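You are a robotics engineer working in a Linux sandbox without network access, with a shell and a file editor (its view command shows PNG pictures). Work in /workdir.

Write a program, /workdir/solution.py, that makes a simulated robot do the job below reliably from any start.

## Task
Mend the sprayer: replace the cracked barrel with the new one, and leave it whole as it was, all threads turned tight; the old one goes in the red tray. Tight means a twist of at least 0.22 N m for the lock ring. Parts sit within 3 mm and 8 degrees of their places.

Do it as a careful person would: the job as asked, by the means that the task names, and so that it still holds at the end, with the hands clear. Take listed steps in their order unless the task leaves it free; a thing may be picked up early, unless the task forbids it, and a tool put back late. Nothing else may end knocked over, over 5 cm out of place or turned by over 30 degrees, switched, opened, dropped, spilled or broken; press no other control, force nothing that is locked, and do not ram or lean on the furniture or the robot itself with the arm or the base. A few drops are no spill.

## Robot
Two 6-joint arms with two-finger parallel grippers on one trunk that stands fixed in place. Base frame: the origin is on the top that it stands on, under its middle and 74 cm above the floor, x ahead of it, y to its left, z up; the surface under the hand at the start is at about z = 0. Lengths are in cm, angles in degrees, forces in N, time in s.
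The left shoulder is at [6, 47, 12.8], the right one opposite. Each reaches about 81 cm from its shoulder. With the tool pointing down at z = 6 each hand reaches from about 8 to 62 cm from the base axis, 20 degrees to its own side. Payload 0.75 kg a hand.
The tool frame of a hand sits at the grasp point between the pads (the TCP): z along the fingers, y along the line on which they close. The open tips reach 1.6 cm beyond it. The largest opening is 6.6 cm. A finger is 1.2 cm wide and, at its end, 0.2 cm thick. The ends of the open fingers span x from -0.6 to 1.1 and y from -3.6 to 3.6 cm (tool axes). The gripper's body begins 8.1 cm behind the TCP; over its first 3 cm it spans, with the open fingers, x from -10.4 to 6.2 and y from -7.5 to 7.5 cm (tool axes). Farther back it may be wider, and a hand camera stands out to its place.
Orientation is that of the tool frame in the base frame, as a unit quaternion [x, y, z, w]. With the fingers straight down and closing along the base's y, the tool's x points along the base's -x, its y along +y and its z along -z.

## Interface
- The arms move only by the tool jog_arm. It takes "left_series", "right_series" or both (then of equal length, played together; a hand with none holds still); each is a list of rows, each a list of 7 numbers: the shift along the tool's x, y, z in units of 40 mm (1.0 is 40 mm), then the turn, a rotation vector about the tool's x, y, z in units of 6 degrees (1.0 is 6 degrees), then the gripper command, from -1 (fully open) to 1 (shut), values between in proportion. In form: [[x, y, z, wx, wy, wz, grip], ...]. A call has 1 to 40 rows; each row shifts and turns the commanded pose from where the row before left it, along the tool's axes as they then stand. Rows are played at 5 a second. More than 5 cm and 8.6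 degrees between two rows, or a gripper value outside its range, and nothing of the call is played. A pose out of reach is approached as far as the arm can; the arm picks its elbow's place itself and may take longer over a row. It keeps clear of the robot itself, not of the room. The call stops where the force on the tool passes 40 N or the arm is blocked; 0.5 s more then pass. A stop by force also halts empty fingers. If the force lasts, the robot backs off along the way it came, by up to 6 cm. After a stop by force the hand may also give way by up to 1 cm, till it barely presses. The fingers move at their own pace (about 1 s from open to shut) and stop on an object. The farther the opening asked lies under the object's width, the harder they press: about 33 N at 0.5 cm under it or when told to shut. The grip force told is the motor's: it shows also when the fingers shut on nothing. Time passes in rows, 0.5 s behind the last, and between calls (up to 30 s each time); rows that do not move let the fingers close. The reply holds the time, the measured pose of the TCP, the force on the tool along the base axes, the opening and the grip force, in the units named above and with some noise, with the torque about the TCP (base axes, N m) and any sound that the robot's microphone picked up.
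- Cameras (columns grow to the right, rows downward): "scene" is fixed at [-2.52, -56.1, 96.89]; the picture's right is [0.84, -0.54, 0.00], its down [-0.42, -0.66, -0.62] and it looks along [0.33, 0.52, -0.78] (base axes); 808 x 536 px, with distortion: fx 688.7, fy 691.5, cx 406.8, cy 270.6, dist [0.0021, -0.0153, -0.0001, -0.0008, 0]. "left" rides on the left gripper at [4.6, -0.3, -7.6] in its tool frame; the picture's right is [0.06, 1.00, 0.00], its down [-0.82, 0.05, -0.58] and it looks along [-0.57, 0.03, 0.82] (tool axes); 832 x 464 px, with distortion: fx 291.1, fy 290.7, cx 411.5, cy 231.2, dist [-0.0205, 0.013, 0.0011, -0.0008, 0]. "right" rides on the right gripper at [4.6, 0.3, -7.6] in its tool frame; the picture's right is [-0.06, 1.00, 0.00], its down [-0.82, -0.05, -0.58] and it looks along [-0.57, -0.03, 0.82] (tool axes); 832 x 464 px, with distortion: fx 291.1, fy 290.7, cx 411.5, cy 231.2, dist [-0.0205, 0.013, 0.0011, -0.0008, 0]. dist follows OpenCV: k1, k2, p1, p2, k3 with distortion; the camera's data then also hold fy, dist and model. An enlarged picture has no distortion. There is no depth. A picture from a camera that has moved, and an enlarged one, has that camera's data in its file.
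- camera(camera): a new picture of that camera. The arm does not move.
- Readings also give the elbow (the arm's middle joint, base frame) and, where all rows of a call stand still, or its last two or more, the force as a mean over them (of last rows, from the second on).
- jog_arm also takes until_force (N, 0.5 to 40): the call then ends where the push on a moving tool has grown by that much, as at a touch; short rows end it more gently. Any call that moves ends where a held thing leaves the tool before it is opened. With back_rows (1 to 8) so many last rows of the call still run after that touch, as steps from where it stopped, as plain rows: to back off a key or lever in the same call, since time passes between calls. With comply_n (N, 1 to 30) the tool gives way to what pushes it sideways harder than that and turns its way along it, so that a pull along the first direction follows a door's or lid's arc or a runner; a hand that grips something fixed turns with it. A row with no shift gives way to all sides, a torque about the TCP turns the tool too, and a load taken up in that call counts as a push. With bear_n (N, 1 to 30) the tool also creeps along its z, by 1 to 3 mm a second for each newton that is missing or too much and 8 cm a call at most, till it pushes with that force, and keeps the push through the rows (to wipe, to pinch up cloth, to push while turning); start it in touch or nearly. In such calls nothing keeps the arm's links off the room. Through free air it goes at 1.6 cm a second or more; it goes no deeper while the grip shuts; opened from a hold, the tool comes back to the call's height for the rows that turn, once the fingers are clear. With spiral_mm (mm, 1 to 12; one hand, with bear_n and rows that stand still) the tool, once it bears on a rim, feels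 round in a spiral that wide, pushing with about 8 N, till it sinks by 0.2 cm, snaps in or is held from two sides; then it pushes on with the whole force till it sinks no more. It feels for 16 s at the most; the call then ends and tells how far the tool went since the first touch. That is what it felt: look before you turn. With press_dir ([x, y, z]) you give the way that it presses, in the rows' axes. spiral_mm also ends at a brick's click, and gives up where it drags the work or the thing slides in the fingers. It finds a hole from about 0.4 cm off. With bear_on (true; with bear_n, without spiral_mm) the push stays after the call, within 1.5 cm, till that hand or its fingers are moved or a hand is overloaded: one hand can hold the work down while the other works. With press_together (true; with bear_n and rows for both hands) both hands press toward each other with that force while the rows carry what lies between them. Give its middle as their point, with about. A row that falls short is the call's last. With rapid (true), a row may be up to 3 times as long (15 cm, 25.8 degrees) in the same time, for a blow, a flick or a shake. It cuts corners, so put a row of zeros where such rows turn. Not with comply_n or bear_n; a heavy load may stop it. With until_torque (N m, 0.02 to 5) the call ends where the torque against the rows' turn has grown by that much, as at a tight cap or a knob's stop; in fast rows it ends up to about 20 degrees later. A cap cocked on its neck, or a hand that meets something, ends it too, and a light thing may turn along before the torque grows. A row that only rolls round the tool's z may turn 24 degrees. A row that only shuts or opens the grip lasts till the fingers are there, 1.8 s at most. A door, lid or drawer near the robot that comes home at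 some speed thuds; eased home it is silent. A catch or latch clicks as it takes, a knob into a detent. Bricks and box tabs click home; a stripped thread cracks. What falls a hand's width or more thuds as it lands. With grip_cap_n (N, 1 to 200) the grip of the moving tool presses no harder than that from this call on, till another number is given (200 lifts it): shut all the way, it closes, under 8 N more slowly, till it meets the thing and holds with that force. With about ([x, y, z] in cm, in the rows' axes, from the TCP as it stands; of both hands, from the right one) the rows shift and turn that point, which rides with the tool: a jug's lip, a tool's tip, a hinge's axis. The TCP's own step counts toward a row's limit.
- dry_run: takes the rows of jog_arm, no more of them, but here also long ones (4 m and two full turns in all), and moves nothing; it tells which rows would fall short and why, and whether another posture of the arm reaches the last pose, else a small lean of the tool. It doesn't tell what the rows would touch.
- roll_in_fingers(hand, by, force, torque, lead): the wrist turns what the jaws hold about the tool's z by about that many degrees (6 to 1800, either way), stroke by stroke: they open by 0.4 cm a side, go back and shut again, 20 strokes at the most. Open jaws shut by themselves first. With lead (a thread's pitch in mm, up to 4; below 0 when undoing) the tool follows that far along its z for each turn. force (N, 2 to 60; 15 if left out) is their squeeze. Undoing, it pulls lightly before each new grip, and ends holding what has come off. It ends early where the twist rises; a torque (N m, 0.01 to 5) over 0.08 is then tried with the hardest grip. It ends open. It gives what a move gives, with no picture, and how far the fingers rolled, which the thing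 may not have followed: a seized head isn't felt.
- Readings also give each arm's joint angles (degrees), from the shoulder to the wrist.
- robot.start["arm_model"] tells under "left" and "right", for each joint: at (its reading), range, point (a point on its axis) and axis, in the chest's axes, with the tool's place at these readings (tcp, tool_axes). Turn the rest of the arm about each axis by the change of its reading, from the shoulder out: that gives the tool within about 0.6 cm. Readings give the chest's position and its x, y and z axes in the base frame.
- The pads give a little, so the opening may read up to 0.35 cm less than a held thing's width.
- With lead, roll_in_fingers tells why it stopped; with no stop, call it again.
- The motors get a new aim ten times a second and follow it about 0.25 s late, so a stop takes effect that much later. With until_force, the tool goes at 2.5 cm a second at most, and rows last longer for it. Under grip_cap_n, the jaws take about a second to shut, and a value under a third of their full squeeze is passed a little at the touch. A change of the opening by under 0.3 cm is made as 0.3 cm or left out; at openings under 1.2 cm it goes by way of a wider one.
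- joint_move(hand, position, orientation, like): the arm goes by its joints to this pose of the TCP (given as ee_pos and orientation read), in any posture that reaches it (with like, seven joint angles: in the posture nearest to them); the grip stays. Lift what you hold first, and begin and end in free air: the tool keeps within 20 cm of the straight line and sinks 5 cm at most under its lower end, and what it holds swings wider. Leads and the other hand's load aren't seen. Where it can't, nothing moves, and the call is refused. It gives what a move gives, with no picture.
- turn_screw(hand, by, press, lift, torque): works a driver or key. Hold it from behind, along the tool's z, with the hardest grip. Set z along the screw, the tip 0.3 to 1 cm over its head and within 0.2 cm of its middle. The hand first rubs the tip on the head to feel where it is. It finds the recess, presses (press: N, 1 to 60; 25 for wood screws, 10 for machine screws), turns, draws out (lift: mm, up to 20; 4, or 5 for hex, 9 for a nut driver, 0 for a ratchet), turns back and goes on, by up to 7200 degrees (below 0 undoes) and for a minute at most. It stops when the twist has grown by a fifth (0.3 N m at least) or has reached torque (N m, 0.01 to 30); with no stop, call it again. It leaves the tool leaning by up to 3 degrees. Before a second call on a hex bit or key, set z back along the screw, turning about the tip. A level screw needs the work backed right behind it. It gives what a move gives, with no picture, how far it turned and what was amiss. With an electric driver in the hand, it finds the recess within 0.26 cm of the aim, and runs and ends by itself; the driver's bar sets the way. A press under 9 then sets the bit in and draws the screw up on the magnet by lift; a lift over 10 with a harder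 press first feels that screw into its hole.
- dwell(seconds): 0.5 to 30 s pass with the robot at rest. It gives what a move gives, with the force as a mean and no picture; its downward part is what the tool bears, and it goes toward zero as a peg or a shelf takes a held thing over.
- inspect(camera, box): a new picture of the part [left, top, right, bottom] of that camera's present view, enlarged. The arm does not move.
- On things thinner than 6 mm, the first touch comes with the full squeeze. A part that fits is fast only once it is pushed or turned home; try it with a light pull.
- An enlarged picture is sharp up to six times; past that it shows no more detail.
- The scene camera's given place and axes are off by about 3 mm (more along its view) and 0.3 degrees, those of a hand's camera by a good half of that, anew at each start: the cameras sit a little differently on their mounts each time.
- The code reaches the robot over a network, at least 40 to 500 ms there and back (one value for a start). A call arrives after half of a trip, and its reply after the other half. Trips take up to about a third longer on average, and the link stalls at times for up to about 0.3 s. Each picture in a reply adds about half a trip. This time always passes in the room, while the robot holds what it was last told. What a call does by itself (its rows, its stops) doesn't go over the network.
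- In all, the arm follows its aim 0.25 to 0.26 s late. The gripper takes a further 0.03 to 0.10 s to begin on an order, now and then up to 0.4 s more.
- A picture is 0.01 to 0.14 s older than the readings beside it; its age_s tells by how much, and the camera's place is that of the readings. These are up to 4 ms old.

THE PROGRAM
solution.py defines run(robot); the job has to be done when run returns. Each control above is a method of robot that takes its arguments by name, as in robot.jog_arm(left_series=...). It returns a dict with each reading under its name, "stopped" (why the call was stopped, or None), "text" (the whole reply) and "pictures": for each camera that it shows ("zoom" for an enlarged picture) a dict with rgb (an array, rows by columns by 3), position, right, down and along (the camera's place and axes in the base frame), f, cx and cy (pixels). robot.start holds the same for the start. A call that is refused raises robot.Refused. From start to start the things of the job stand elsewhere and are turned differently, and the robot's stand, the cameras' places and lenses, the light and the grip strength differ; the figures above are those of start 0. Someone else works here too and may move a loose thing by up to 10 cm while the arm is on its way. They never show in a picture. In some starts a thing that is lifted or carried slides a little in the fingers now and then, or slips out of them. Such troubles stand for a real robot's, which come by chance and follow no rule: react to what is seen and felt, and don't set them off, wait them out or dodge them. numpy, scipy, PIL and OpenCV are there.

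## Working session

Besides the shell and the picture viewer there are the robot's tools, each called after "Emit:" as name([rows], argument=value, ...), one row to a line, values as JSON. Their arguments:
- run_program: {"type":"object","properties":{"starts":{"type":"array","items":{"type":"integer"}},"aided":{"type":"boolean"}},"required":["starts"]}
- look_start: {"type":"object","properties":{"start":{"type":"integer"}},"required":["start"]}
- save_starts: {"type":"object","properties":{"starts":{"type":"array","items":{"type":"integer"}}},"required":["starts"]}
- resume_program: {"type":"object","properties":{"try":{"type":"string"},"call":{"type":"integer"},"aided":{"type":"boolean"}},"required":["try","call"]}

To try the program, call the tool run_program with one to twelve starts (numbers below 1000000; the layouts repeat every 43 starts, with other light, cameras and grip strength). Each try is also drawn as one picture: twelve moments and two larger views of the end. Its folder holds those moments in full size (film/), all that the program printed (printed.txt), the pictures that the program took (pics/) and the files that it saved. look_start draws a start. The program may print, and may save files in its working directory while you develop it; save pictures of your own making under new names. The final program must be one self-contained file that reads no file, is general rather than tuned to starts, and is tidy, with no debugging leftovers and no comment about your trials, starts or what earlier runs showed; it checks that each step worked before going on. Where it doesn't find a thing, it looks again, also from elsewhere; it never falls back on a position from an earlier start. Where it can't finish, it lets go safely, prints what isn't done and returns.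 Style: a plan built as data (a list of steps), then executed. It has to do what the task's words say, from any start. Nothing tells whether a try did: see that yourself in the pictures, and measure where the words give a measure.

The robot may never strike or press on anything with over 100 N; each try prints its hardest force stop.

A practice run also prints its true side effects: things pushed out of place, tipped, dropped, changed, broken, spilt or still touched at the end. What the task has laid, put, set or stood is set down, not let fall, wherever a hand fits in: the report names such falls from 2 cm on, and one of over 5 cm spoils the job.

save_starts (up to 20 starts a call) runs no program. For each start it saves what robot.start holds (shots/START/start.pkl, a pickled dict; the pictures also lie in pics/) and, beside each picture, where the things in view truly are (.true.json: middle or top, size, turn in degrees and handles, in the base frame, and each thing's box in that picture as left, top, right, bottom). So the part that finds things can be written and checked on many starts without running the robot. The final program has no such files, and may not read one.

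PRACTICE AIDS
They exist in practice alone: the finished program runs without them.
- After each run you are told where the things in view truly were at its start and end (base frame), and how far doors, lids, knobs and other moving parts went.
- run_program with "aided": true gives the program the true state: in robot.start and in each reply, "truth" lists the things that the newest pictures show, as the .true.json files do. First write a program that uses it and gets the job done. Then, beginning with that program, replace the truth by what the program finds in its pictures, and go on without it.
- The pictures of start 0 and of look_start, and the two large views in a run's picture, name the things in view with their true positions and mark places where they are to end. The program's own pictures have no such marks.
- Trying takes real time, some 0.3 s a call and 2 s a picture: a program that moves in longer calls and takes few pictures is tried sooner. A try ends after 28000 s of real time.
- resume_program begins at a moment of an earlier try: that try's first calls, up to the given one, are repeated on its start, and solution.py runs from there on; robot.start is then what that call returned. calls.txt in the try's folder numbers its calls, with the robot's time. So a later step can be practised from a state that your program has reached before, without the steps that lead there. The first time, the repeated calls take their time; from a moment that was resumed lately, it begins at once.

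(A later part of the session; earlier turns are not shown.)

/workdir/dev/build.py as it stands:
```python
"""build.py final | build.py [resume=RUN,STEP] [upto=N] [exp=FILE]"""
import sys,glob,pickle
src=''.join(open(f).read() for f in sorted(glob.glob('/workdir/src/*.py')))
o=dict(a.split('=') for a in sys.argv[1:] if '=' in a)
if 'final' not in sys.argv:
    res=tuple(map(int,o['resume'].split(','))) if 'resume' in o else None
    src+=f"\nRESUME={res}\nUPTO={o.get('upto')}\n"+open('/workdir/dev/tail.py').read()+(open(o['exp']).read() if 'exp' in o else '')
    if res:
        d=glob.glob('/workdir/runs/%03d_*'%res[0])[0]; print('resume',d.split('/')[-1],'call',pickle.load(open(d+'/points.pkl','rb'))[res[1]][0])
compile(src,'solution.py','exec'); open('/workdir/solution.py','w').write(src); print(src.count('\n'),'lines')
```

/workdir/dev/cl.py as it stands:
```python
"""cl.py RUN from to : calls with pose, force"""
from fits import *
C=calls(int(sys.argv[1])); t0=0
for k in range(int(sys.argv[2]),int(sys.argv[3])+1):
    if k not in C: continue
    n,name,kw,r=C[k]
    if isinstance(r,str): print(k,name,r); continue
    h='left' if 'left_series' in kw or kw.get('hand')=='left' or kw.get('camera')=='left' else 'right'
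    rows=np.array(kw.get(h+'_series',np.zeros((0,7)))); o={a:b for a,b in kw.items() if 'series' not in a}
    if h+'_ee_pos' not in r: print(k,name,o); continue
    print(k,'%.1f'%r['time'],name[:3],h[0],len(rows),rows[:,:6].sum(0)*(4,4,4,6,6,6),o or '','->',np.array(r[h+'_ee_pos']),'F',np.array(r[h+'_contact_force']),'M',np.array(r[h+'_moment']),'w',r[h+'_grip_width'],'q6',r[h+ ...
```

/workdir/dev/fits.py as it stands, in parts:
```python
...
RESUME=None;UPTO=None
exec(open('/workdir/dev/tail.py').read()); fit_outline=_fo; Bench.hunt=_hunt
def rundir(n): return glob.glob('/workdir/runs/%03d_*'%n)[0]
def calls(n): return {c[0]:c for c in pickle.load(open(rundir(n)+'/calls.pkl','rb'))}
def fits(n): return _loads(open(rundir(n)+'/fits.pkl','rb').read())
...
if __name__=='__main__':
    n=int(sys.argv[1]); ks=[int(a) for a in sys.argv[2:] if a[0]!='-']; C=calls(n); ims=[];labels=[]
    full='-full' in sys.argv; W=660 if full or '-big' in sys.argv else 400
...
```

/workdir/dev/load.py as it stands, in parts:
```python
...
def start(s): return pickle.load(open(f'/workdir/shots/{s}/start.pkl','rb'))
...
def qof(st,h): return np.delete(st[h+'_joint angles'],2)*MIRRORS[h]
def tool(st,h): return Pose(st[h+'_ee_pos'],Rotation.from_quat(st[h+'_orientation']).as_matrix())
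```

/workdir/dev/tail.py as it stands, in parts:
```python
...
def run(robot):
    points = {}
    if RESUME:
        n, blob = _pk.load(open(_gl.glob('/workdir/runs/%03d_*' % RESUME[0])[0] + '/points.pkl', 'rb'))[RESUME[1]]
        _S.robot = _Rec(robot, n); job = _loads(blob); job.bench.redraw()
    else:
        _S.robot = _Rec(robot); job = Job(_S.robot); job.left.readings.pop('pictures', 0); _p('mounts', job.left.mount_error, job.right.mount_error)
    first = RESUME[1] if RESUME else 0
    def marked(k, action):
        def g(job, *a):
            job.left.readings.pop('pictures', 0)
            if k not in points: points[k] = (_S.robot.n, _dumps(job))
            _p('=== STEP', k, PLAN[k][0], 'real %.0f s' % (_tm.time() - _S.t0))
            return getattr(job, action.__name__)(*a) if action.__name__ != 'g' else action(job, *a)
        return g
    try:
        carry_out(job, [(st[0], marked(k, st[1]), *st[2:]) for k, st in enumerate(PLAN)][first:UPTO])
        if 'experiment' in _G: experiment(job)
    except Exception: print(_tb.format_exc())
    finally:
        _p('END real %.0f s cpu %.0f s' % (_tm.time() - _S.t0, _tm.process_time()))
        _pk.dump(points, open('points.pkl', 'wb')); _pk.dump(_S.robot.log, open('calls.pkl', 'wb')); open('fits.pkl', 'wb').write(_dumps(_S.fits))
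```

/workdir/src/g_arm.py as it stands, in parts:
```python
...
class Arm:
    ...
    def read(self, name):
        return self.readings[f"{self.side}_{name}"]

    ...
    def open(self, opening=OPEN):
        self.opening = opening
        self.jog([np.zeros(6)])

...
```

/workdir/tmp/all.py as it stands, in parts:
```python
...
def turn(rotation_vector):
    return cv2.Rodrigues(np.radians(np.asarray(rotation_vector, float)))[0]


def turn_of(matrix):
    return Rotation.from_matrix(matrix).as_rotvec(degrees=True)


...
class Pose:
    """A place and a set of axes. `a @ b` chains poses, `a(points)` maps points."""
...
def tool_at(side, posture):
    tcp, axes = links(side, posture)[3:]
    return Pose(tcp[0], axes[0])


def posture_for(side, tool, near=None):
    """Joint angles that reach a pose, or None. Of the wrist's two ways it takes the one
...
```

View /workdir/runs/016_start0/film.png

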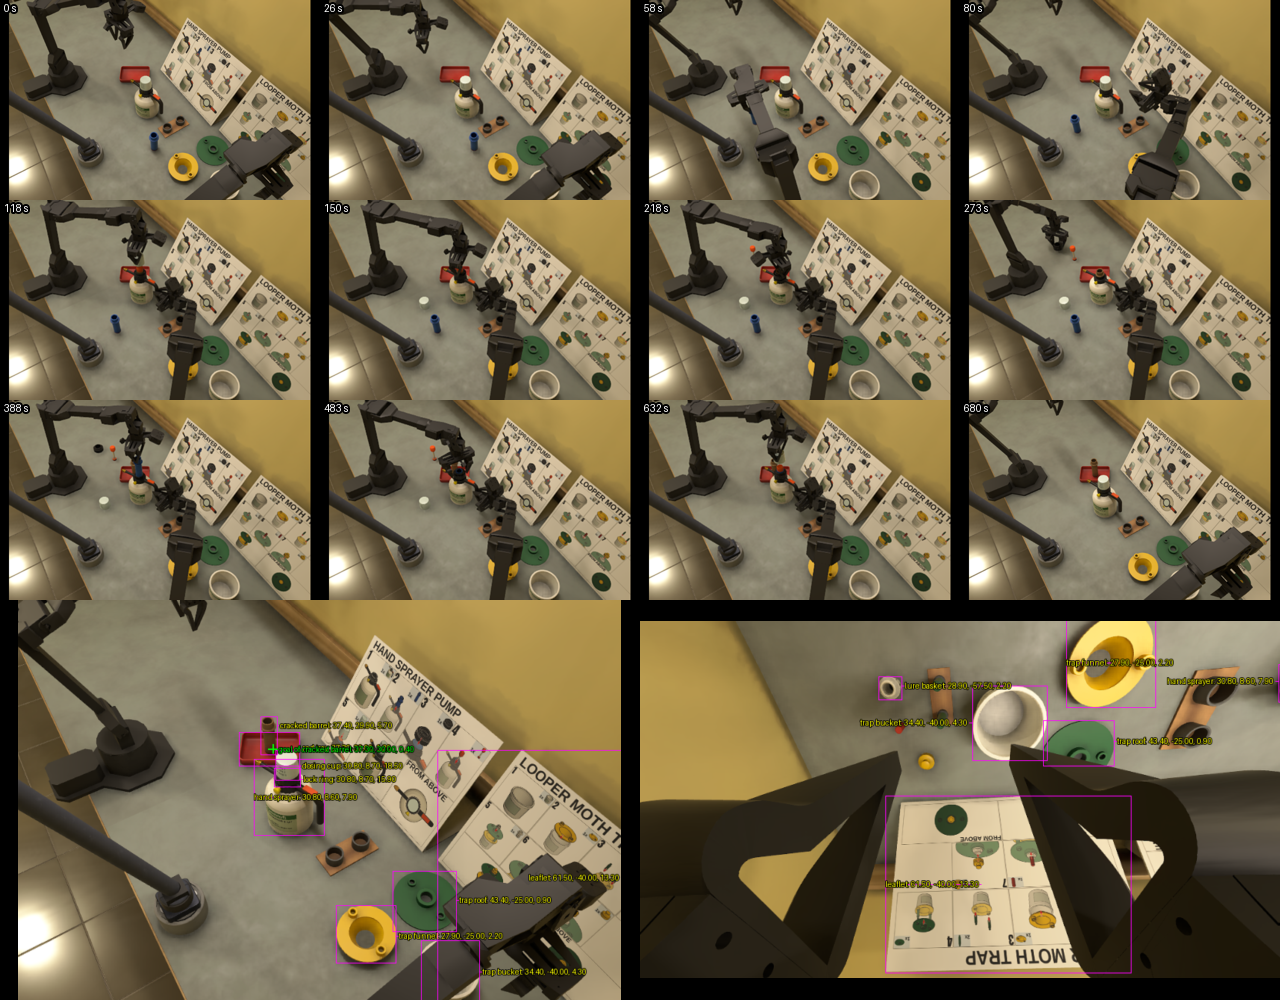

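```bash
cd /workdir && cut -c1-175 runs/016_start1/printed.txt | awk '/STEP 1 /,/STEP 4/' ; cut -c1-175 runs/016_start1/printed.txt | awk '/STEP 6/,/TROUBLE/' | grep -v "roll L\|open L"; cut -c1-175 runs/016_start5/printed.txt | awk '/STEP 1 /,/TROUBLE/'
```

```text
 13   31.1  === STEP 1 choose a place to work real 36 s
 13   31.1  work place <[16.  7.  0.] y-67 t0.0> back 39.37301422448415
done: choose a place to work
 13   31.1  === STEP 2 bring the new barrel within reach real 37 s
 13   31.1  bring new barrel
 13   31.1   pick_up L new barrel <[23.7  -8.48 -0.45] y-75 t0.0> <[-0.06  0.   11.06] y180 t165.0>
 13   31.1    go_home R
 14   37.7     travel R <[ 29. -47.  33.] y180 t180.0> off [ 0.07  0.08 -0.91] 1.5 q [  0. -21.  93.   0. 109.  -0.]
 15   42.1    travel L <[23.22 -6.67 17.37] y105 t165.0> off [ 0.21  0.26 -0.72] 1.2 q [-72.  33.  54.  -0.  79.   3.]
 16   42.1    locate new barrel q0.72 s1.00 [24.36 -8.92  5.17] y-75.0 t0.4 TRUE [23.5, -9.2, 5.3] y162 t0
 18   45.5    settle L 1 calls off [ 0.08 -0.11  0.3 ] 0.2
 19   45.5    locate new barrel q0.68 s1.00 [24.35 -8.83  5.36] y-75.0 t0.2 TRUE [23.5, -9.2, 5.3] y162 t0
 25   53.9    settle L 5 calls off [ 0.06  0.03 -0.14] 0.4
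 26   55.5    shut L [200] None [24.46 -8.75 11.11] w2.84 F[  6.1 -18.8   0.8] tw-0.02 q6 3.8
 27   57.5   park L 0
 27   57.5    go_home R
 28   64.5    travel L <[17.97 25.05 16.06] y120 t165.0> off [-0.03  0.08  0.15] 0.7 q [-61. -30. 132.   0.  62.  -2.]
 29   64.5    hold q0.73 s0.88 foot [ 2.59 -0.2  10.69] axis [-14.24   1.06 -55.49] mid [17.97 24.83 10.52] TRUE [17.4, 24.5, 10.7] y176 t2
 29   64.5    set_down L <[18. 25.  0.] y-60 t0.0>
 30   66.9     settle L 1 calls off [0.1  0.06 0.36] 0.9
 31   71.1     bear L [3.00 3.50] 1.74 [17.93 25.01 10.83] w2.84 F[-0.1  1.1  8.7] tw-0.02 q6 -3.8
 32   73.9     bear L [3.00 2.05] 0.01 [17.95 24.96 10.82] w2.84 F[-0.8  0.6  4.6] tw0.02 q6 -3.8
 33   75.3     open L [5.75] None [17.86 25.03 10.6 ] w5.76 F[-0.8  1.6  0.5] tw0.03 q6 -3.7
done: bring the new barrel within reach
 34   77.6  === STEP 3 slide the sprayer there and steady it real 72 s
 34   77.6  hold_sprayer
 34   77.6   go_home L
 35   80.5    travel L <[29. 47. 33.] y180 t180.0> off [-0.01  0.06 -0.11] 1.2 q [  1. -21.  92.  -1. 110.   1.]
 36   80.5   work place <[16.  7.  0.] y-67 t0.0> back 39.37301422448415
 36   80.5   go_home L
 38   87.5   travel R <[28.14 -7.8  11.18] y-97 t105.0> off [-0.16  0.02  0.52] 0.8 q [ 46.   9. 135. -52. -48.  28.]
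 39   87.5   locate sprayer q0.83 s0.61 [24.83  7.    8.08] y-66.6 t0.5 TRUE [25.2, 6.7, 7.9] y-67 t0
 39   87.5   errors R [-0.01  0.15  0.08 -0.38  0.12 -3.95]
 41   92.2   settle R 1 calls off [-0.02  0.06  0.1 ] 0.3
 42   94.0   shut R [200] None [28.38 -1.08  9.44] w1.48 F[-3.  -4.1  0.3] tw-0.02 q6 24.7
 42   94.0   slide <[16.  7.  0.] y-67 t0.0>
 45   99.5   open R [5.00] None [19.08 -0.99  9.35] w5.00 F[ 2.3  3.4 -1.5] tw-0.07 q6 11.6
 46  102.8   travel L <[13.27 18.76 27.  ] y104 t180.0> off [-0.2   0.06  0.28] 0.8 q [-76. -12.  95.   1.  98.  -1.]
 47  102.8   locate sprayer q0.76 s1.00 [18.05  7.44  7.99] y-69.3 t0.6 TRUE [17.6, 7.0, 7.9] y-74 t0
 47  102.8   errors L [-0.18 -0.03 -0.02  2.38 -0.83  2.63]
 48  106.4   shut R [15] None [18.94 -1.04  9.26] w1.40 F[ 1.8  3.  -1. ] tw0.05 q6 11.7
done: slide the sprayer there and steady it
 48  106.4  === STEP 4 take off the dosing cup real 105 s
 78  169.9  === STEP 6 unscrew the lock ring real 238 s
 78  169.9  hold_sprayer
 78  169.9  reach_for lock ring -135.00
 79  176.8   travel L <[18.    7.68 23.5 ] y-31 t179.6> off [ 0.15  0.29 -0.03] 1.2 q [-73.  10.  76.   1.  94. 138.]
 80  176.8   locate sprayer q0.85 s0.92 [18.12  7.49  7.96] y-78.2 t1.0 TRUE [17.3, 7.0, 8.0] y-78 t1
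 82  179.3   locate sprayer q0.82 s0.85 [18.16  7.49  7.96] y-78.2 t0.9 TRUE [17.3, 7.0, 7.9] y-78 t1
 84  183.2   settle L 1 calls off [0.07 0.02 0.08] 0.3
 84  183.2  stroke -1
 92  191.9   settle L 6 calls off [ 0.22 -0.08  0.17] 0.4
 93  193.6   shut L [200] None [18.11  7.61 16.98] w5.26 F[-1.5  2.6  0.5] tw0.03 q6 138.0
 96  201.8  stroke -1
104  213.3   settle L 6 calls off [0.47 0.03 0.42] 0.6
105  215.2   shut L [200] None [18.33  7.6  17.43] w5.29 F[-4.1  3.2 -0.5] tw-0.00 q6 137.8
107  221.6  stroke -1
112  230.3   settle L 3 calls off [-0.06  0.05  0.11] 0.1
113  232.2   shut L [200] None [17.88  7.91 17.35] w5.22 F[ 0.8 -1.4 -0.4] tw0.03 q6 138.2
done: unscrew the lock ring
117  241.3  === STEP 7 take off the lock ring real 390 s
117  241.3  draw_out lock ring
117  241.3   hold_sprayer
117  241.3   reach_for lock ring
118  246.3    travel L <[18.19  7.6  23.5 ] y104 t179.1> off [-0.05  0.13  0.57] 0.7 q [-73.   9.  76.  -1.  94.   3.]
119  246.3    locate sprayer q0.85 s0.91 [17.69  7.13  7.98] y-74.5 t0.3 TRUE [16.9, 6.6, 7.9] y-74 t0
121  248.9    locate sprayer q0.80 s0.90 [17.69  7.1   7.97] y-74.5 t0.2 TRUE [16.9, 6.6, 7.9] y-74 t0
125  254.9    settle L 3 calls off [ 0.04  0.02 -0.  ] 0.4
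126  256.8   shut L [200] None [17.71  7.1  17.34] w5.40 F[-2.3  7.4 -0.7] tw-0.02 q6 2.3
127  258.9  park L
128  267.1   travel L <[28.13 59.08  7.05] y-150 t180.0> off [-0.17 -0.63 -0.08] 2.7 q [ 29. -11. 134.  -2.  59.   1.]
129  267.1   hold q0.72 s0.84 foot [-0.33 -0.03  2.56] axis [  2.42  -1.66 -57.22] mid [28.22 58.47  5.7 ] TRUE [28.2, 58.2, 5.9] y36 t16
129  267.1   set_down L <[28. 59.  0.] y30 t0.0>
130  269.5    settle L 1 calls off [0.23 0.16 0.39] 1.2
131  273.7    bear L [3.00 3.50] 1.12 [27.98 59.1   3.05] w5.29 F[-2.3 -2.2  6.1] tw-0.05 q6 1.8
132  276.9    bear L [3.00 2.57] 0.03 [27.96 59.09  3.01] w5.29 F[-1.2 -1.2  6.1] tw-0.04 q6 1.8
done: take off the lock ring
134  280.4  === STEP 8 put the cracked barrel in the red tray real 465 s
134  280.4  draw_out cracked barrel
134  280.4   hold_sprayer
134  280.4   reach_for cracked barrel
135  285.2    travel L <[17.72  7.1  23.5 ] y104 t179.8> off [-0.02  0.21 -0.41] 1.7 q [-74.  11.  75.   1.  95.   2.]
136  285.2    locate sprayer q0.84 s0.91 [18.13  7.49  8.22] y-78.2 t4.4 TRUE [17.4, 7.0, 8.2] y-78 t4
138  287.6    locate sprayer q0.80 s0.91 [18.13  7.49  8.18] y-78.0 t4.7 TRUE [17.4, 7.0, 8.2] y-78 t4
142  293.1    settle L 3 calls off [-0.   -0.01  0.03] 0.2
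143  294.9   shut L [200] None [18.23  8.35 18.29] w2.84 F[-1.2 -0.5  3.4] tw0.01 q6 4.9
145  304.5  travel L <[31.89 32.86 17.93] y-98 t180.0> off [-0.37 -0.33 -0.2 ] 0.9 q [ -29.  -11.  112.   -1.   80. -111.]
146  304.5  locate red tray q0.99 s0.84 [31.86 33.05  1.17] y82.6 t1.1 TRUE [31.3, 32.6, 1.2] y-97 t0
146  304.5  hold q0.84 s0.88 foot [ 0.29 -0.11 10.66] axis [ -1.84  -0.14 -57.27] mid [31.56 32.36 12.36] TRUE [31.0, 31.9, 12.4] y74 t3
146  304.5  set_down L <[31.86 33.05  0.03] y82 t0.0>
147  307.4   settle L 1 calls off [0.26 0.18 0.41] 1.0
148  311.7   bear L [3.00 3.50] 1.28 [31.98 33.11 11.03] w2.81 F[ 1.5 -0.4  2.8] tw0.01 q6 -112.1
149  314.9   bear L [3.00 2.43] 0.01 [31.99 33.1  11.02] w2.81 F[ 3.  -0.6  5.8] tw-0.01 q6 -112.1
done: put the cracked barrel in the red tray
151  318.5  === STEP 9 put in the new barrel real 521 s
151  318.5  bring new barrel
151  318.5  hold_sprayer
151  318.5  pick_up L new barrel <[18.09 24.71 -0.18] y-60 t0.0> <[ 0.15  0.   10.9 ] y180 t180.0>
152  323.6   travel L <[18.17 24.58 17.72] y120 t180.0> off [ 0.15 -0.06  0.58] 1.0 q [-62. -19. 118.   1.  80.  -2.]
153  323.6   locate new barrel q0.74 s1.00 [18.14 25.    5.22] y-60.1 t0.1 TRUE [17.6, 24.6, 5.3] y175 t0
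155  327.2   settle L 1 calls off [-0.01 -0.04  0.02] 0.5
156  327.2   locate new barrel q0.66 s1.00 [18.14 24.95  5.17] y-60.1 t0.3 TRUE [17.6, 24.6, 5.3] y175 t0
158  330.7   settle L 1 calls off [ 0.07  0.03 -0.03] 0.1
159  332.3   shut L [200] None [18.24 24.85 10.65] w2.84 F[ 2.9 -4.   6.9] tw-0.05 q6 -1.2
160  334.3  insert new barrel 7.30
161  338.1   travel L <[18.31  9.25 29.91] y104 t175.3> off [-0.09  0.18  0.5 ] 0.8 q [-71.   6.  68.  -2. 101.   4.]
162  338.1   locate sprayer q0.98 s0.66 [18.07  7.48  8.17] y-77.9 t3.5 TRUE [17.3, 7.0, 8.2] y-78 t3
162  338.1   hold q0.60 s0.90 foot [ 0.21 -0.07 10.85] axis [ -0.37   0.56 -57.3 ] mid [18.17  9.1  24.86] TRUE [17.3, 8.6, 25.0] y154 t5
164  341.5   settle L 2 calls off [-0.08 -0.12 -0.07] 0.5
165  341.5   locate sprayer q0.96 s0.61 [18.09  7.47  8.15] y-77.8 t3.5 TRUE [17.3, 7.0, 8.2] y-78 t3
165  341.5   hold q0.59 s0.87 foot [ 0.18  0.02 10.89] axis [ -0.34   0.4  -57.3 ] mid [18.17  8.37 22.83] TRUE [17.3, 7.9, 22.9] y154 t4
171  349.1   settle L 6 calls off [-0.05  0.02  0.21] 0.5
172  353.9   bear L [4.00 4.00] 2.38 [18.04  8.66 25.43] w2.81 F[ 2.7 -7.9  8. ] tw0.03 q6 4.5
173  358.7   bear L [4.00 4.00] 0.02 [18.02  8.69 25.41] w2.81 F[ 1.4 -5.6  6.3] tw0.05 q6 4.5
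175  360.7   locate sprayer q0.99 s0.62 [17.96  7.48  8.16] y-77.8 t3.3 TRUE [17.2, 7.0, 8.2] y-78 t3
175  360.7   hold q0.60 s0.90 foot [ 0.05 -0.03 10.87] axis [  0.33   0.43 -57.3 ] mid [18.    8.77 24.25] TRUE [17.2, 8.3, 24.4] y153 t4
177  363.9   settle L 2 calls off [ 0.02 -0.09 -0.21] 0.2
178  363.9   locate sprayer q0.98 s0.61 [17.98  7.46  8.2 ] y-77.8 t3.5 TRUE [17.2, 7.0, 8.2] y-78 t3
178  363.9   hold q0.58 s0.90 foot [ 0.08 -0.03 10.84] axis [  0.13   0.44 -57.3 ] mid [18.07  8.37 22.74] TRUE [17.2, 7.9, 22.8] y154 t3
184  371.5   settle L 6 calls off [ 0.   -0.03 -0.04] 0.3
185  376.3   bear L [4.00 4.00] 2.11 [18.01  8.63 25.45] w2.81 F[ 2.5 -7.4  5.6] tw-0.01 q6 3.7
186  381.1   bear L [4.00 4.00] 0.03 [17.98  8.66 25.42] w2.81 F[ 2.2 -6.1 13.3] tw0.01 q6 3.6
188  383.1   locate sprayer q0.97 s0.61 [17.86  7.54  8.21] y-77.8 t3.8 TRUE [17.1, 7.1, 8.2] y-78 t4
188  383.1   hold q0.56 s0.90 foot [-0.13 -0.04 10.87] axis [  1.25   0.58 -57.28] mid [17.82  8.78 23.78] TRUE [17.0, 8.3, 23.9] y153 t4
193  389.4   settle L 5 calls off [-0.08 -0.02  0.25] 0.4
194  389.4   locate sprayer q0.97 s0.61 [17.85  7.52  8.19] y-77.7 t3.8 TRUE [17.1, 7.1, 8.2] y-78 t3
194  389.4   hold q0.62 s0.89 foot [-0.08 -0.06 10.86] axis [  1.17   0.49 -57.29] mid [17.87  8.67 23.22] TRUE [17.0, 8.2, 23.3] y153 t4
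196  392.5   settle L 2 calls off [ 0.05 -0.04 -0.07] 0.2
197  397.4   bear L [4.00 4.00] 2.11 [17.99  8.9  25.43] w2.81 F[ 2.8 -9.7  8.3] tw0.06 q6 4.2
198  402.2   bear L [4.00 4.00] 0.02 [17.97  8.96 25.41] w2.81 F[ 1.4 -5.5  7.1] tw0.07 q6 4.2
200  404.2   locate sprayer q0.99 s0.61 [17.85  7.51  8.19] y-77.7 t3.4 TRUE [17.1, 7.0, 8.2] y-78 t3
200  404.2   hold q0.59 s0.90 foot [-0.31 -0.02 10.86] axis [  2.58   0.46 -57.24] mid [17.94  8.83 24.04] TRUE [17.1, 8.4, 24.2] y152 t5
201  406.4   settle L 1 calls off [0.13 0.05 0.09] 0.4
202  406.4   locate sprayer q1.00 s0.61 [17.84  7.49  8.2 ] y-77.7 t3.6 TRUE [17.1, 7.0, 8.2] y-78 t3
202  406.4   hold q0.66 s0.90 foot [-0.33 -0.11 10.83] axis [  2.64   0.9  -57.23] mid [18.06  8.54 23.07] TRUE [17.3, 8.1, 23.2] y152 t4
208  414.4   settle L 6 calls off [ 0.02 -0.06 -0.02] 0.3
209  419.2   bear L [4.00 4.00] 2.13 [17.97  8.55 25.45] w2.81 F[ 1.  -3.3  4. ] tw0.03 q6 3.6
210  424.0   bear L [4.00 4.00] 0.03 [17.96  8.55 25.43] w2.81 F[ 1.  -6.4 12.9] tw0.03 q6 3.6
211  426.0   TROUBLE the new barrel doesn't go in
 13   29.3  === STEP 1 choose a place to work real 32 s
 13   29.3  work place <[28. 13.  0.] y-83 t0.0> back 40.14974963457545
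done: choose a place to work
 13   29.3  === STEP 2 bring the new barrel within reach real 33 s
 13   29.3  bring new barrel
 13   29.3   pick_up L new barrel <[23.45 -5.86  0.43] y-3 t90.0> <[-0.73  0.    6.15] y180 t105.0>
 13   29.3    go_home R
 14   39.4     travel R <[ 29. -47.  33.] y180 t180.0> off [ 0.12  0.01 -0.86] 1.6 q [ -0. -21.  93.   0. 109.  -1.]
 15   46.2    travel L <[15.5  -5.4   7.92] y-3 t165.0> off [ 0.39  0.12 -0.69] 1.3 q [-85.  38.  64.  16.  77.  95.]
 16   46.2    locate new barrel q0.83 s0.78 [18.   -6.12  1.33] y-1.2 t90.3 TRUE [18.1, -6.4, 1.8] y-87 t87
 18   49.6    settle L 1 calls off [ 0.03 -0.16  0.06] 0.3
 19   49.6    locate new barrel q0.91 s0.67 [18.19 -6.09  1.62] y-177.0 t89.9 TRUE [18.1, -6.4, 1.8] y-87 t87
 21   52.8    settle L 1 calls off [-0.08 -0.06  0.09] 0.4
 22   54.5    shut L [200] None [17.29 -6.1   2.33] w2.75 F[-0.9  2.   4. ] tw-0.02 q6 92.4
 23   56.4   park L 0
 23   56.4    go_home R
 24   56.4     REFUSED joint_move it found no way there; nothing moved
 24   56.4     TROUBLE a move of the left arm was refused: it found no way there; nothing moved
```

```bash
cd /workdir/dev && python3 - <<'EOF'
import re
s=open('fits.py').read()
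s=s.replace("""def rundir(n): return glob.glob('/workdir/runs/%03d_*'%n)[0]""","""def rundir(n):
    n=str(n).split('.'); return glob.glob('/workdir/runs/%03d_start%s'%(int(n[0]),n[1] if n[1:] else '*'))[0]""").replace("n=int(sys.argv[1])","n=sys.argv[1]")
open('fits.py','w').write(s)
s=open('cl.py').read().replace("int(sys.argv[1])","sys.argv[1]"); open('cl.py','w').write(s)
s=open('build.py').read().replace("res=tuple(map(int,o['resume'].split(','))) if 'resume' in o else None","res=None\n    if 'resume' in o:\n        r,k=o['resume'].split(','); r=r.split('.'); res=(glob.glob('/workdir/runs/%03d_start%s'%(int(r[0]),r[1] if r[1:] else '*'))[0],int(k))").replace("d=glob.glob('/workdir/runs/%03d_*'%res[0])[0];","d=res[0];"); open('build.py','w').write(s)
s=open('tail.py').read().replace("_gl.glob('/workdir/runs/%03d_*' % RESUME[0])[0]","RESUME[0]"); open('tail.py','w').write(s)
EOF
cat > t12.py <<'EOF'
from fits import *
def jac(h,q):
    P=tool_at(h,q); J=[]
    for e in np.eye(6):
        Q=tool_at(h,q+e*.01); J.append(np.r_[(Q.p-P.p)/100,np.radians(turn_of(Q.R@P.R.T))]/np.radians(.01))
    return np.array(J).T
def series(run,s,h):
    C=calls(run); st=start(s); cmd=tool(st,h); q=posture_for(h,cmd); out=[]
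    for k in sorted(C):
        n,name,kw,r=C[k]
        if isinstance(r,str) or name=='camera': continue
        if name=='joint_move' and kw['hand']==h: cmd=Pose(kw['position'],Rotation.from_quat(kw['orientation']).as_matrix())
        elif h+'_series' not in kw: continue
        else:
            for row in np.array(kw[h+'_series']): cmd=cmd@Pose(row[:3]*4,turn(row[3:6]*6))
        if 'bear_n' in kw or r['stopped']: break
        T=tool(r,h); qq=qof(r,h); q2=posture_for(h,T,qq); c=posture_for(h,cmd,qq)
        tau=jac(h,q2).T@np.r_[r[h+'_contact_force'],r[h+'_moment']]
        out.append((k,q2,q2-q,c-q2,tau,r[h+'_grip_width'])); q=q2
    return out
if __name__=='__main__':
  for k,q,dq,e,tau,w in series(sys.argv[1],int(sys.argv[2]),sys.argv[3]): print('%3d'%k,'dq',' '.join('%7.2f'%x for x in dq),' e',' '.join('%5.2f'%x for x in e),' tau',' '.join('%5.2f'%x for x in tau),w)
EOF
python3 t12.py 13.0 0 left
```

```text
  1 dq   49.85  -21.34   20.66   -0.71    0.10   49.38  e -0.64 -0.58  0.21  0.69  0.07 -0.38  tau -0.15 -0.05 -2.67 -0.19 -1.22 -0.02 6.59
  6 dq  -58.07   17.74   -5.61    1.15  -11.67   -0.71  e -0.24  0.42 -0.63 -0.02 -0.15  0.03  tau -0.31  1.06  3.55 -0.18  1.81 -0.04 6.59
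  8 dq   28.20  -20.36   31.25   -0.99  -11.68    3.96  e -0.12 -0.34  0.24  0.34  0.04 -0.36  tau -0.06 -0.17 -2.83 -0.04 -1.33  0.01 6.59
 10 dq   29.81    1.39  -23.99    0.09   22.72    0.32  e -0.52  0.34 -0.90  0.69  0.39 -0.43  tau -0.30  0.50  2.99 -0.29  1.08  0.03 6.59
 46 dq  -47.60    9.07    2.82    0.75  -12.24   -0.56  e -0.08  0.59 -0.02  0.21  0.16  0.03  tau  0.01 -0.84 -1.68  0.00 -0.26 -0.01 6.59
 49 dq   -0.02   25.08  -27.33    0.05    3.38    0.11  e  0.04  0.35 -0.56 -0.02  0.10  0.29  tau  0.49  1.37  3.83  0.11  2.14  0.02 6.59
 51 dq    0.14    0.05    5.26   -0.17   -5.50    0.60  e  0.08 -0.63  0.73  0.04 -0.60  0.06  tau  0.03 -0.98 -3.43  0.08 -1.99 -0.06 6.59
 52 dq    0.05   -0.55    1.47   -0.07   -1.06   -0.21  e  0.08 -1.03  0.51  0.17 -0.23  0.05  tau -0.18 -0.38 -4.09 -0.09 -2.84  0.02 6.59
 53 dq   -0.00   -0.10    0.11    0.09    0.40   -0.10  e  0.08 -1.34  0.20  0.22 -0.27  0.13  tau -0.16  1.64  0.28 -0.08 -0.90  0.05 6.59
 54 dq   -0.01   -0.66    0.09    0.19   -0.22    0.01  e  0.08 -1.00 -0.20  0.07 -0.08  0.20  tau  0.38  1.32 -0.90  0.09 -1.25  0.03 6.59
 56 dq    0.07   -0.00    2.85   -0.15   -3.40    0.05  e  0.04 -0.76  0.54  0.05 -0.35  0.25  tau -0.18 -0.30 -3.22 -0.01 -2.16  0.00 6.59
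 57 dq    0.01   -0.09    4.31    0.06   -4.07    0.24  e -0.01 -0.28  0.58 -0.04 -0.30  0.06  tau -0.00 -1.03 -2.37 -0.08 -1.00 -0.01 6.59
 58 dq   -0.03    0.05    0.35   -0.08   -0.19    0.08  e -0.03  0.13  0.30 -0.04 -0.07 -0.21  tau  0.25 -1.34 -2.17  0.03 -0.82 -0.02 6.59
 59 dq   -0.01    0.38    0.10    0.02    0.39   -0.52  e -0.04  0.15 -0.08 -0.08 -0.24  0.04  tau  0.04  0.56  2.81  0.01  1.61  0.02 6.59
 60 dq   -0.01    0.02   -0.05   -0.02   -0.23    0.25  e -0.05  0.14 -0.40 -0.09 -0.17  0.04  tau  0.10  0.70  2.40  0.11  1.65  0.02 6.59
 61 dq   -0.00   -0.02   -0.13   -0.02   -0.11   -0.00  e -0.05  0.16 -0.61 -0.07  0.01  0.04  tau  0.27  1.42  3.58  0.25  2.00  0.05 6.59
 62 dq    0.05    0.05   -0.30   -0.17    0.06    0.32  e -0.10  0.12 -0.31  0.10 -0.05 -0.27  tau  0.33 -0.99  2.14  0.23  2.01 -0.02 4.71
 63 dq   -0.07    0.39  -11.82    0.00   11.43   -0.05  e -0.05  0.15 -0.38  0.10 -0.02 -0.24  tau  0.28  1.07  3.79  0.22  2.25 -0.00 4.71
 64 dq  -14.83  -22.88   62.17    0.41  -38.95   -2.54  e  0.01 -0.60  0.59 -0.09 -0.44  0.09  tau -0.12 -0.21 -2.86 -0.03 -1.47  0.02 4.71
 66 dq   -0.22    3.66    4.26    0.04   -8.59   -0.05  e  0.21  0.55  0.35 -0.56 -0.08  0.68  tau -0.10 -1.01 -1.32 -0.00 -0.03  0.03 4.71
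 67 dq    0.20    1.08    0.01   -0.48    0.01    0.77  e  0.21  0.53  0.13 -0.52  0.33  0.48  tau -0.25 -0.73 -0.72  0.00 -0.09  0.08 4.71
 68 dq    0.00    0.70    0.30   -0.07   -0.91    0.05  e  0.20  0.58  0.25 -0.46  0.06  0.43  tau -0.14 -1.07 -1.16  0.08  0.11  0.09 4.71
 69 dq   -0.01    0.70    0.52   -0.00   -1.22   -0.01  e  0.20  0.66  0.13 -0.47  0.09  0.45  tau -0.26 -1.04 -1.23  0.04  0.03  0.11 4.71
 70 dq    0.05    0.43    0.34    0.08   -0.87   -0.01  e  0.14  1.03  0.18 -0.56 -0.23  0.47  tau -0.27 -2.57 -1.43  0.01  0.83  0.07 4.73
 71 dq    0.02    0.66    0.26   -0.12   -1.23    0.10  e  0.12  1.19  0.29 -0.46 -0.18  0.38  tau  0.28 -3.19 -2.65  0.28  0.35  0.06 4.77
 72 dq   -0.05    0.86    0.06    0.08   -1.01   -0.10  e  0.15  1.17  0.59 -0.55 -0.37  0.50  tau -0.13 -3.32 -2.51 -0.01  0.48  0.03 4.81
 73 dq    0.06    0.03    0.24    0.02   -0.52   -0.21  e  0.09  2.00  0.69 -0.59 -1.04  0.73  tau  0.01 -8.38 -4.92  0.38  1.72 -0.06 4.81
 74 dq    0.04   -0.02   -0.00   -0.08    0.12    0.76  e  0.06  0.58  0.11 -0.48  0.86 -0.06  tau -0.03 -1.26 -2.07  0.16 -0.94  0.05 4.81
 75 dq   -0.97    0.03   -0.16   -0.79    0.87    0.00  e  1.04  0.55  0.27  0.31 -0.01 -0.06  tau -0.72 -0.73  0.03 -0.29  0.17  0.03 6.55
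 76 dq    1.00   -7.38   -4.77    0.48   13.76   -0.07  e  0.16 -0.44 -0.56 -0.04  0.21 -0.08  tau -0.03  1.49  0.95 -0.14 -0.70 -0.05 6.59
 77 dq   14.76   21.54  -64.37    0.39   39.76    0.99  e  0.19  0.41 -0.71 -0.06  0.14  0.11  tau  0.35  1.04  3.79  0.20  2.32 -0.04 6.59
 79 dq    0.03    0.02    6.15   -0.00   -6.16    0.03  e  0.00  0.40 -0.02  0.28  0.10  0.03  tau -0.56 -1.66 -2.24 -0.35 -0.63 -0.01 6.59
 80 dq   -0.01    0.18    0.05    0.30    0.25    0.00  e -0.17  0.23  0.60  0.31 -0.19 -0.05  tau -0.07 -1.80 -1.92 -0.08 -0.66  0.01 6.59
 82 dq   -0.13   -0.13    3.91    0.04   -3.27   -0.05  e -0.20  0.04  0.21  0.34 -0.06 -0.11  tau  0.12 -1.38 -2.37 -0.02 -0.87  0.01 6.59
 83 dq   -0.13    0.11    1.85    0.15   -2.02   -0.25  e -0.11 -0.19  0.66  0.23 -0.65  0.08  tau  0.02 -1.39 -2.39 -0.07 -0.84  0.02 6.59
 84 dq   -0.02    0.03    0.04    0.15   -0.13   -0.03  e -0.09 -0.22  0.62  0.08 -0.52  0.11  tau  0.30 -1.94 -3.06  0.01 -1.04 -0.04 2.66
 85 dq   -0.18    1.48  -19.86    0.07   18.27    0.16  e  0.07  0.61 -1.12  0.04  0.51  0.12  tau  0.07  1.29  4.00  0.09  2.47 -0.05 2.68
 86 dq  -35.25  -19.47   54.01    0.14  -34.08    6.74  e  0.24 -0.76  0.43 -0.62 -0.32  0.96  tau  0.06 -0.15 -3.17 -0.00 -1.79 -0.03 2.68
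 88 dq   -0.86    1.59    4.69    0.19   -6.45   -0.06  e  0.06  0.21  0.30 -0.47 -0.18  0.43  tau -0.29 -1.16 -1.49 -0.08 -0.07  0.01 2.68
 89 dq   -0.23    0.90   -0.02    0.33    0.07   -0.54  e  0.18  0.27  0.20 -0.64 -0.11  0.45  tau  0.05 -1.04 -0.84 -0.08  0.27 -0.07 2.68
 90 dq   -0.01    0.40    0.53   -0.01   -1.08   -0.03  e  0.19  0.32  0.23 -0.62 -0.03  0.46  tau  0.05 -1.10 -1.31 -0.10  0.01 -0.09 2.68
 91 dq   -0.01    0.46    0.51    0.04   -0.81    0.12  e  0.18  0.32  0.27 -0.65 -0.23  0.32  tau  0.09 -1.12 -1.80 -0.04 -0.28 -0.04 2.68
 92 dq    0.02    0.38    0.44   -0.01   -0.99    0.01  e  0.15  0.42  0.36 -0.64 -0.25  0.29  tau  0.05 -1.31 -1.55 -0.07 -0.05 -0.01 2.68
 93 dq   -0.04    0.06    0.05    0.03   -0.53   -0.07  e  0.19  0.85  0.83 -0.66 -0.74  0.33  tau  0.00 -5.33 -5.03 -0.05  0.19  0.00 2.68
 94 dq   -0.01   -0.10    0.13    0.01   -1.18   -0.03  e  0.19  1.45  1.21 -0.66 -0.58  0.34  tau  0.10 -7.40 -6.58  0.01  0.20 -0.04 2.68
 95 dq   -0.03   -0.04    0.08    0.12    1.34   -0.07  e  0.24  0.46 -0.04 -0.79  0.28  0.46  tau -0.14 -0.96 -1.26 -0.21 -0.66 -0.07 2.68
 96 dq    0.07    0.11   -0.08   -0.13    0.31    0.13  e  0.17  0.35  0.04 -0.66 -0.03  0.32  tau -0.15 -0.34  0.35 -0.08  0.18  0.01 5.66
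 97 dq   -0.11   -3.28   -6.93    0.03   11.74   -0.02  e  0.18 -0.71 -0.65 -0.74  0.19  0.37  tau -0.01  1.85  1.53  0.00 -0.41 -0.02 5.66
 98 dq   37.31   16.64  -40.50   -1.98   20.47  128.90  e  0.05  0.26 -0.34 -0.37 -0.03  0.38  tau -0.13  1.05  3.67  0.01  2.08 -0.06 6.57
100 dq   -0.35    0.53    4.92    0.40   -5.87    0.38  e -0.21  0.10  0.90  0.11 -0.72 -0.02  tau  0.02 -1.37 -1.18 -0.09  0.06 -0.01 6.57
101 dq   -0.22   -0.01    1.67    0.50   -1.19   -0.12  e -0.21 -0.03  0.46  0.08 -0.22 -0.31  tau  0.45 -1.59 -2.66  0.15 -0.97  0.01 6.57
102 dq   -0.06    0.01    0.03    0.00    0.13   -0.52  e -0.15 -0.19  0.01  0.06  0.14 -0.08  tau  0.24  0.47  0.18  0.02 -0.32  0.03 6.57
103 dq   -0.00    0.04   -0.06    0.01    0.50    0.34  e -0.09 -0.38 -0.39  0.02  0.01 -0.20  tau -0.03  1.46  2.45  0.10  0.85  0.05 6.57
104 dq   -0.05   -0.05   -0.51   -0.01    0.07   -0.27  e  0.02 -0.54 -0.27 -0.00 -0.19 -0.04  tau  0.13  1.71  2.35 -0.01  0.69 -0.04 6.57
106 dq    0.09    0.03    2.27   -0.01   -3.12    0.08  e  0.16 -0.46  0.81 -0.15 -0.70  0.17  tau -0.02 -0.95 -2.38  0.07 -1.07 -0.01 6.57
107 dq    0.29   -0.08    4.50   -0.17   -4.58    0.29  e -0.01  0.19  0.42 -0.13 -0.15  0.10  tau -0.21 -1.38 -1.77  0.02 -0.39  0.01 6.57
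108 dq    0.06    0.34    0.08   -0.07    0.15    0.07  e -0.23  0.43  0.04 -0.03  0.23 -0.06  tau  0.56 -0.70  0.33  0.22  0.39 -0.04 6.57
109 dq   -0.06    0.18   -0.04    0.09    0.26   -0.07  e -0.18  0.25  0.08 -0.12 -0.04  0.01  tau  0.15 -0.17  1.27  0.04  0.84  0.03 6.57
110 dq   -0.01    0.02   -0.00    0.00   -0.01   -0.01  e -0.17  0.23  0.08 -0.12 -0.02 -0.40  tau  0.08 -0.01  1.70  0.04  1.03 -0.01 6.57
111 dq   -0.12    0.14   -0.06   -0.07    0.33   -0.11  e -0.20  0.15 -0.21 -0.04 -0.21 -0.37  tau -0.08  1.11  3.89 -0.12  2.09 -0.03 6.57
112 dq   -0.05    0.04   -0.21    0.08    0.09   -0.06  e -0.18  0.02 -0.28 -0.04 -0.50 -0.27  tau  0.01  0.87  3.19  0.06  2.08 -0.01 6.57
113 dq    0.05   -0.04   -0.10   -0.09   -0.59    0.06  e -0.21 -0.08 -0.25  0.05 -0.19 -0.24  tau  0.00  0.42  1.80  0.05  1.32  0.05 6.57
114 dq    0.08    0.02   -0.04    0.16   -0.14   -0.17  e -0.29 -0.09 -0.21 -0.11 -0.05 -0.07  tau -0.25 -0.51  1.53  0.08  1.17  0.08 5.22
115 dq   -0.71   -0.02   -0.03   -0.16    0.07  -29.39  e  0.42 -0.07 -0.18  0.05 -0.13 -0.68  tau -0.55 -0.56 -0.27 -0.06  0.38  0.08 5.22
116 dq    0.00   -0.00   -0.02   -0.00    0.02    0.00  e  0.42 -0.12 -0.48  0.05  0.22 -0.68  tau -0.69  1.50  2.27 -0.23  0.85  0.08 5.22
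117 dq   -0.22    0.03   -0.47   -0.05    0.49 -240.57  e  0.64 -0.15 -0.01  0.10 -0.27 -0.83  tau -0.90  1.65  2.94 -0.39  1.23  0.04 5.22
118 dq    0.54    0.00   -0.02    0.23    0.02   -0.88  e  0.10 -0.15  0.01 -0.13 -0.29  0.04  tau  0.19  0.29  0.46 -0.03  0.40  0.01 6.59
119 dq    0.16   -0.02    0.03   -0.03   -0.25  270.38  e -0.06 -0.14 -0.01 -0.11 -0.04  0.44  tau -0.14 -0.17 -0.56 -0.00 -0.31  0.01 6.59
120 dq    0.03   -0.04    0.03   -0.25    0.25    1.21  e  0.03 -0.26  0.18  0.07  0.21 -0.11  tau -0.57 -0.51 -1.46 -0.18 -1.00  0.00 6.59
121 dq   -0.00    0.04   -0.04    0.09    0.40   -0.25  e  0.12 -0.43  0.42  0.16  0.05 -0.41  tau -0.16 -0.45 -1.74 -0.16 -1.26 -0.01 6.59
122 dq   -0.35   -0.01    0.04    0.17   -0.03   -0.60  e  0.47 -0.41  0.38 -0.00  0.08  0.19  tau -0.50 -1.16 -3.86 -0.26 -2.06  0.00 5.21
123 dq   -0.01   -0.01    0.02    0.00   -0.01   -0.01  e  0.48 -0.45  0.05 -0.00  0.45  0.20  tau -0.42 -0.06 -1.78 -0.27 -1.55  0.01 5.21
124 dq   -0.19   -0.12   -0.24   -0.45    0.30 -269.07  e  0.67 -0.34  0.29  0.44  0.15 -0.75  tau -1.00 -0.26 -2.47 -0.52 -1.67  0.03 5.21
125 dq    0.49   -0.02    0.11    0.58   -0.10   -0.97  e  0.17 -0.32  0.18 -0.14  0.25  0.22  tau  0.19 -0.67 -2.20 -0.02 -1.47 -0.00 6.59
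126 dq    0.16   -0.03    0.02   -0.21    0.48  269.84  e  0.01 -0.29  0.17  0.07 -0.24  0.36  tau -0.13  0.67  1.19 -0.19  0.39 -0.02 6.59
127 dq   -0.07   -0.04    0.01    0.16   -0.31    0.94  e  0.07 -0.29  0.11 -0.09 -0.33 -0.05  tau -0.36 -0.29 -0.30 -0.09  0.14  0.01 6.59
128 dq   -0.11    0.06   -0.13   -0.25   -0.17    0.05  e  0.18 -0.35  0.23  0.16 -0.16 -0.10  tau -0.20 -0.34 -0.55 -0.21 -0.43  0.03 5.21
129 dq   -0.04   -0.08    0.15    0.08    0.01   -0.06  e  0.22 -0.33 -0.23  0.08  0.20 -0.04  tau -0.42  0.94  0.91 -0.31 -0.25  0.02 5.21
130 dq   -0.44   -0.11   -0.20   -0.13    0.09 -270.73  e  0.67 -0.22 -0.03  0.21  0.10 -0.04  tau -0.66  0.12 -0.36 -0.47 -0.44 -0.02 5.21
131 dq    0.53    0.08   -0.09    0.12    0.12   -0.06  e  0.14 -0.29  0.05  0.09 -0.02  0.02  tau -0.28  0.33  0.16 -0.25 -0.25 -0.01 6.59
132 dq    0.12    0.01   -8.67   -0.10    9.46    0.15  e  0.01 -0.78 -0.19  0.20 -0.10 -0.12  tau  0.39  1.89  2.24  0.11  0.49 -0.02 6.59
133 dq    0.03   -0.10   -3.13    0.20    2.90  134.78  e -0.03 -0.95 -0.10  0.05 -0.33  0.36  tau  0.15  2.32  2.23  0.13  0.25  0.03 6.59
135 dq   -0.16   -0.23    5.42   -0.00   -5.81    0.22  e -0.30 -1.02  0.54 -0.01 -0.33  0.19  tau  0.52 -0.41 -4.17  0.28 -2.77 -0.03 6.59
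136 dq   -0.14   -0.11    0.60   -0.17   -0.07    0.22  e -0.43 -1.01  0.62  0.09 -0.27 -0.20  tau -0.18 -0.25 -3.77  0.01 -2.70 -0.03 6.59
138 dq   -0.22   -0.05    3.05    0.06   -2.85   -0.13  e -0.31 -0.84  0.60  0.17 -0.49 -0.45  tau  0.33 -0.93 -3.71  0.22 -2.09  0.00 6.59
139 dq   -0.09   -0.14    2.59    0.31   -3.20   -0.76  e -0.09 -0.21  0.66 -0.06 -0.53  0.07  tau  0.13 -1.29 -2.69 -0.04 -1.11 -0.02 6.59
140 dq   -0.01    0.06    0.53   -0.19   -0.42    0.17  e  0.13  0.35  0.21 -0.09 -0.15  0.42  tau -0.26 -1.12 -1.60 -0.03 -0.34 -0.01 6.59
141 dq    0.21    0.50    0.01   -0.05    0.21    0.57  e  0.14  0.40 -0.24 -0.08  0.03  0.19  tau -0.00  0.12  2.16 -0.05  1.32 -0.00 6.59
142 dq    0.08    0.20   -0.26   -0.09    0.27    0.09  e  0.08  0.26 -0.44  0.02 -0.07 -0.12  tau -0.42  0.86  2.89 -0.07  1.74  0.06 6.59
143 dq    0.10    0.00   -0.06   -0.11    0.02   -0.14  e -0.09  0.11 -0.57  0.23 -0.18 -0.30  tau -0.23  1.31  2.51 -0.07  1.26 -0.00 6.59
144 dq   -0.07    0.02   -0.04    0.41   -0.06   -0.75  e -0.19 -0.06 -0.66  0.03 -0.24  0.27  tau  0.35  1.46  3.02  0.02  1.66  0.00 6.59
145 dq   -0.24   -0.05   -0.18    0.02   -0.13    0.27  e  0.05 -0.01 -0.48  0.01 -0.11 -0.00  tau -0.03 -0.11  0.38  0.08  0.50 -0.02 5.38
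146 dq    0.07   -0.01   -9.27   -0.13    9.60    0.15  e -0.02 -0.48 -0.50  0.14  0.05 -0.10  tau -0.42  2.00  2.53 -0.13  0.65  0.03 5.38
147 dq   47.18  -17.47   51.97   -1.75  -34.85    1.02  e -0.00 -0.29 -0.00  0.69 -0.16 -0.34  tau -0.04 -0.14 -3.09  0.06 -1.70  0.05 5.38
149 dq    0.31    4.01    3.64    1.02   -8.36    0.13  e  0.02  0.58  0.12  0.95 -0.37 -0.75  tau -0.20 -1.23 -1.67 -0.21 -0.19 -0.02 5.38
150 dq   -0.02    0.87    0.09    0.18   -0.39   -0.71  e -0.00  0.56  0.16  0.95 -0.20 -0.40  tau -0.03 -1.23 -1.50 -0.17 -0.15 -0.08 5.38
151 dq   -0.00    0.82    0.46    0.00   -1.17   -0.00  e  0.01  0.47  0.07  0.95 -0.13 -0.40  tau  0.18 -1.04 -1.39 -0.05 -0.14 -0.07 5.38
152 dq    0.04    0.48    0.33   -0.01   -0.93    0.05  e -0.02  0.75  0.09  0.97 -0.31 -0.45  tau  0.09 -1.02 -1.13 -0.09  0.01 -0.09 5.38
153 dq   -0.10    0.30    0.27    0.15   -0.81   -0.55  e  0.09  1.21  0.14  0.83 -0.60  0.09  tau -0.03 -3.80 -2.55  0.03  0.52 -0.11 5.38
154 dq    0.03    0.22    0.04   -0.02   -0.72    0.39  e  0.07  1.78  0.43  0.87 -0.99 -0.31  tau -0.05 -6.72 -3.00 -0.12  1.59 -0.06 5.38
```

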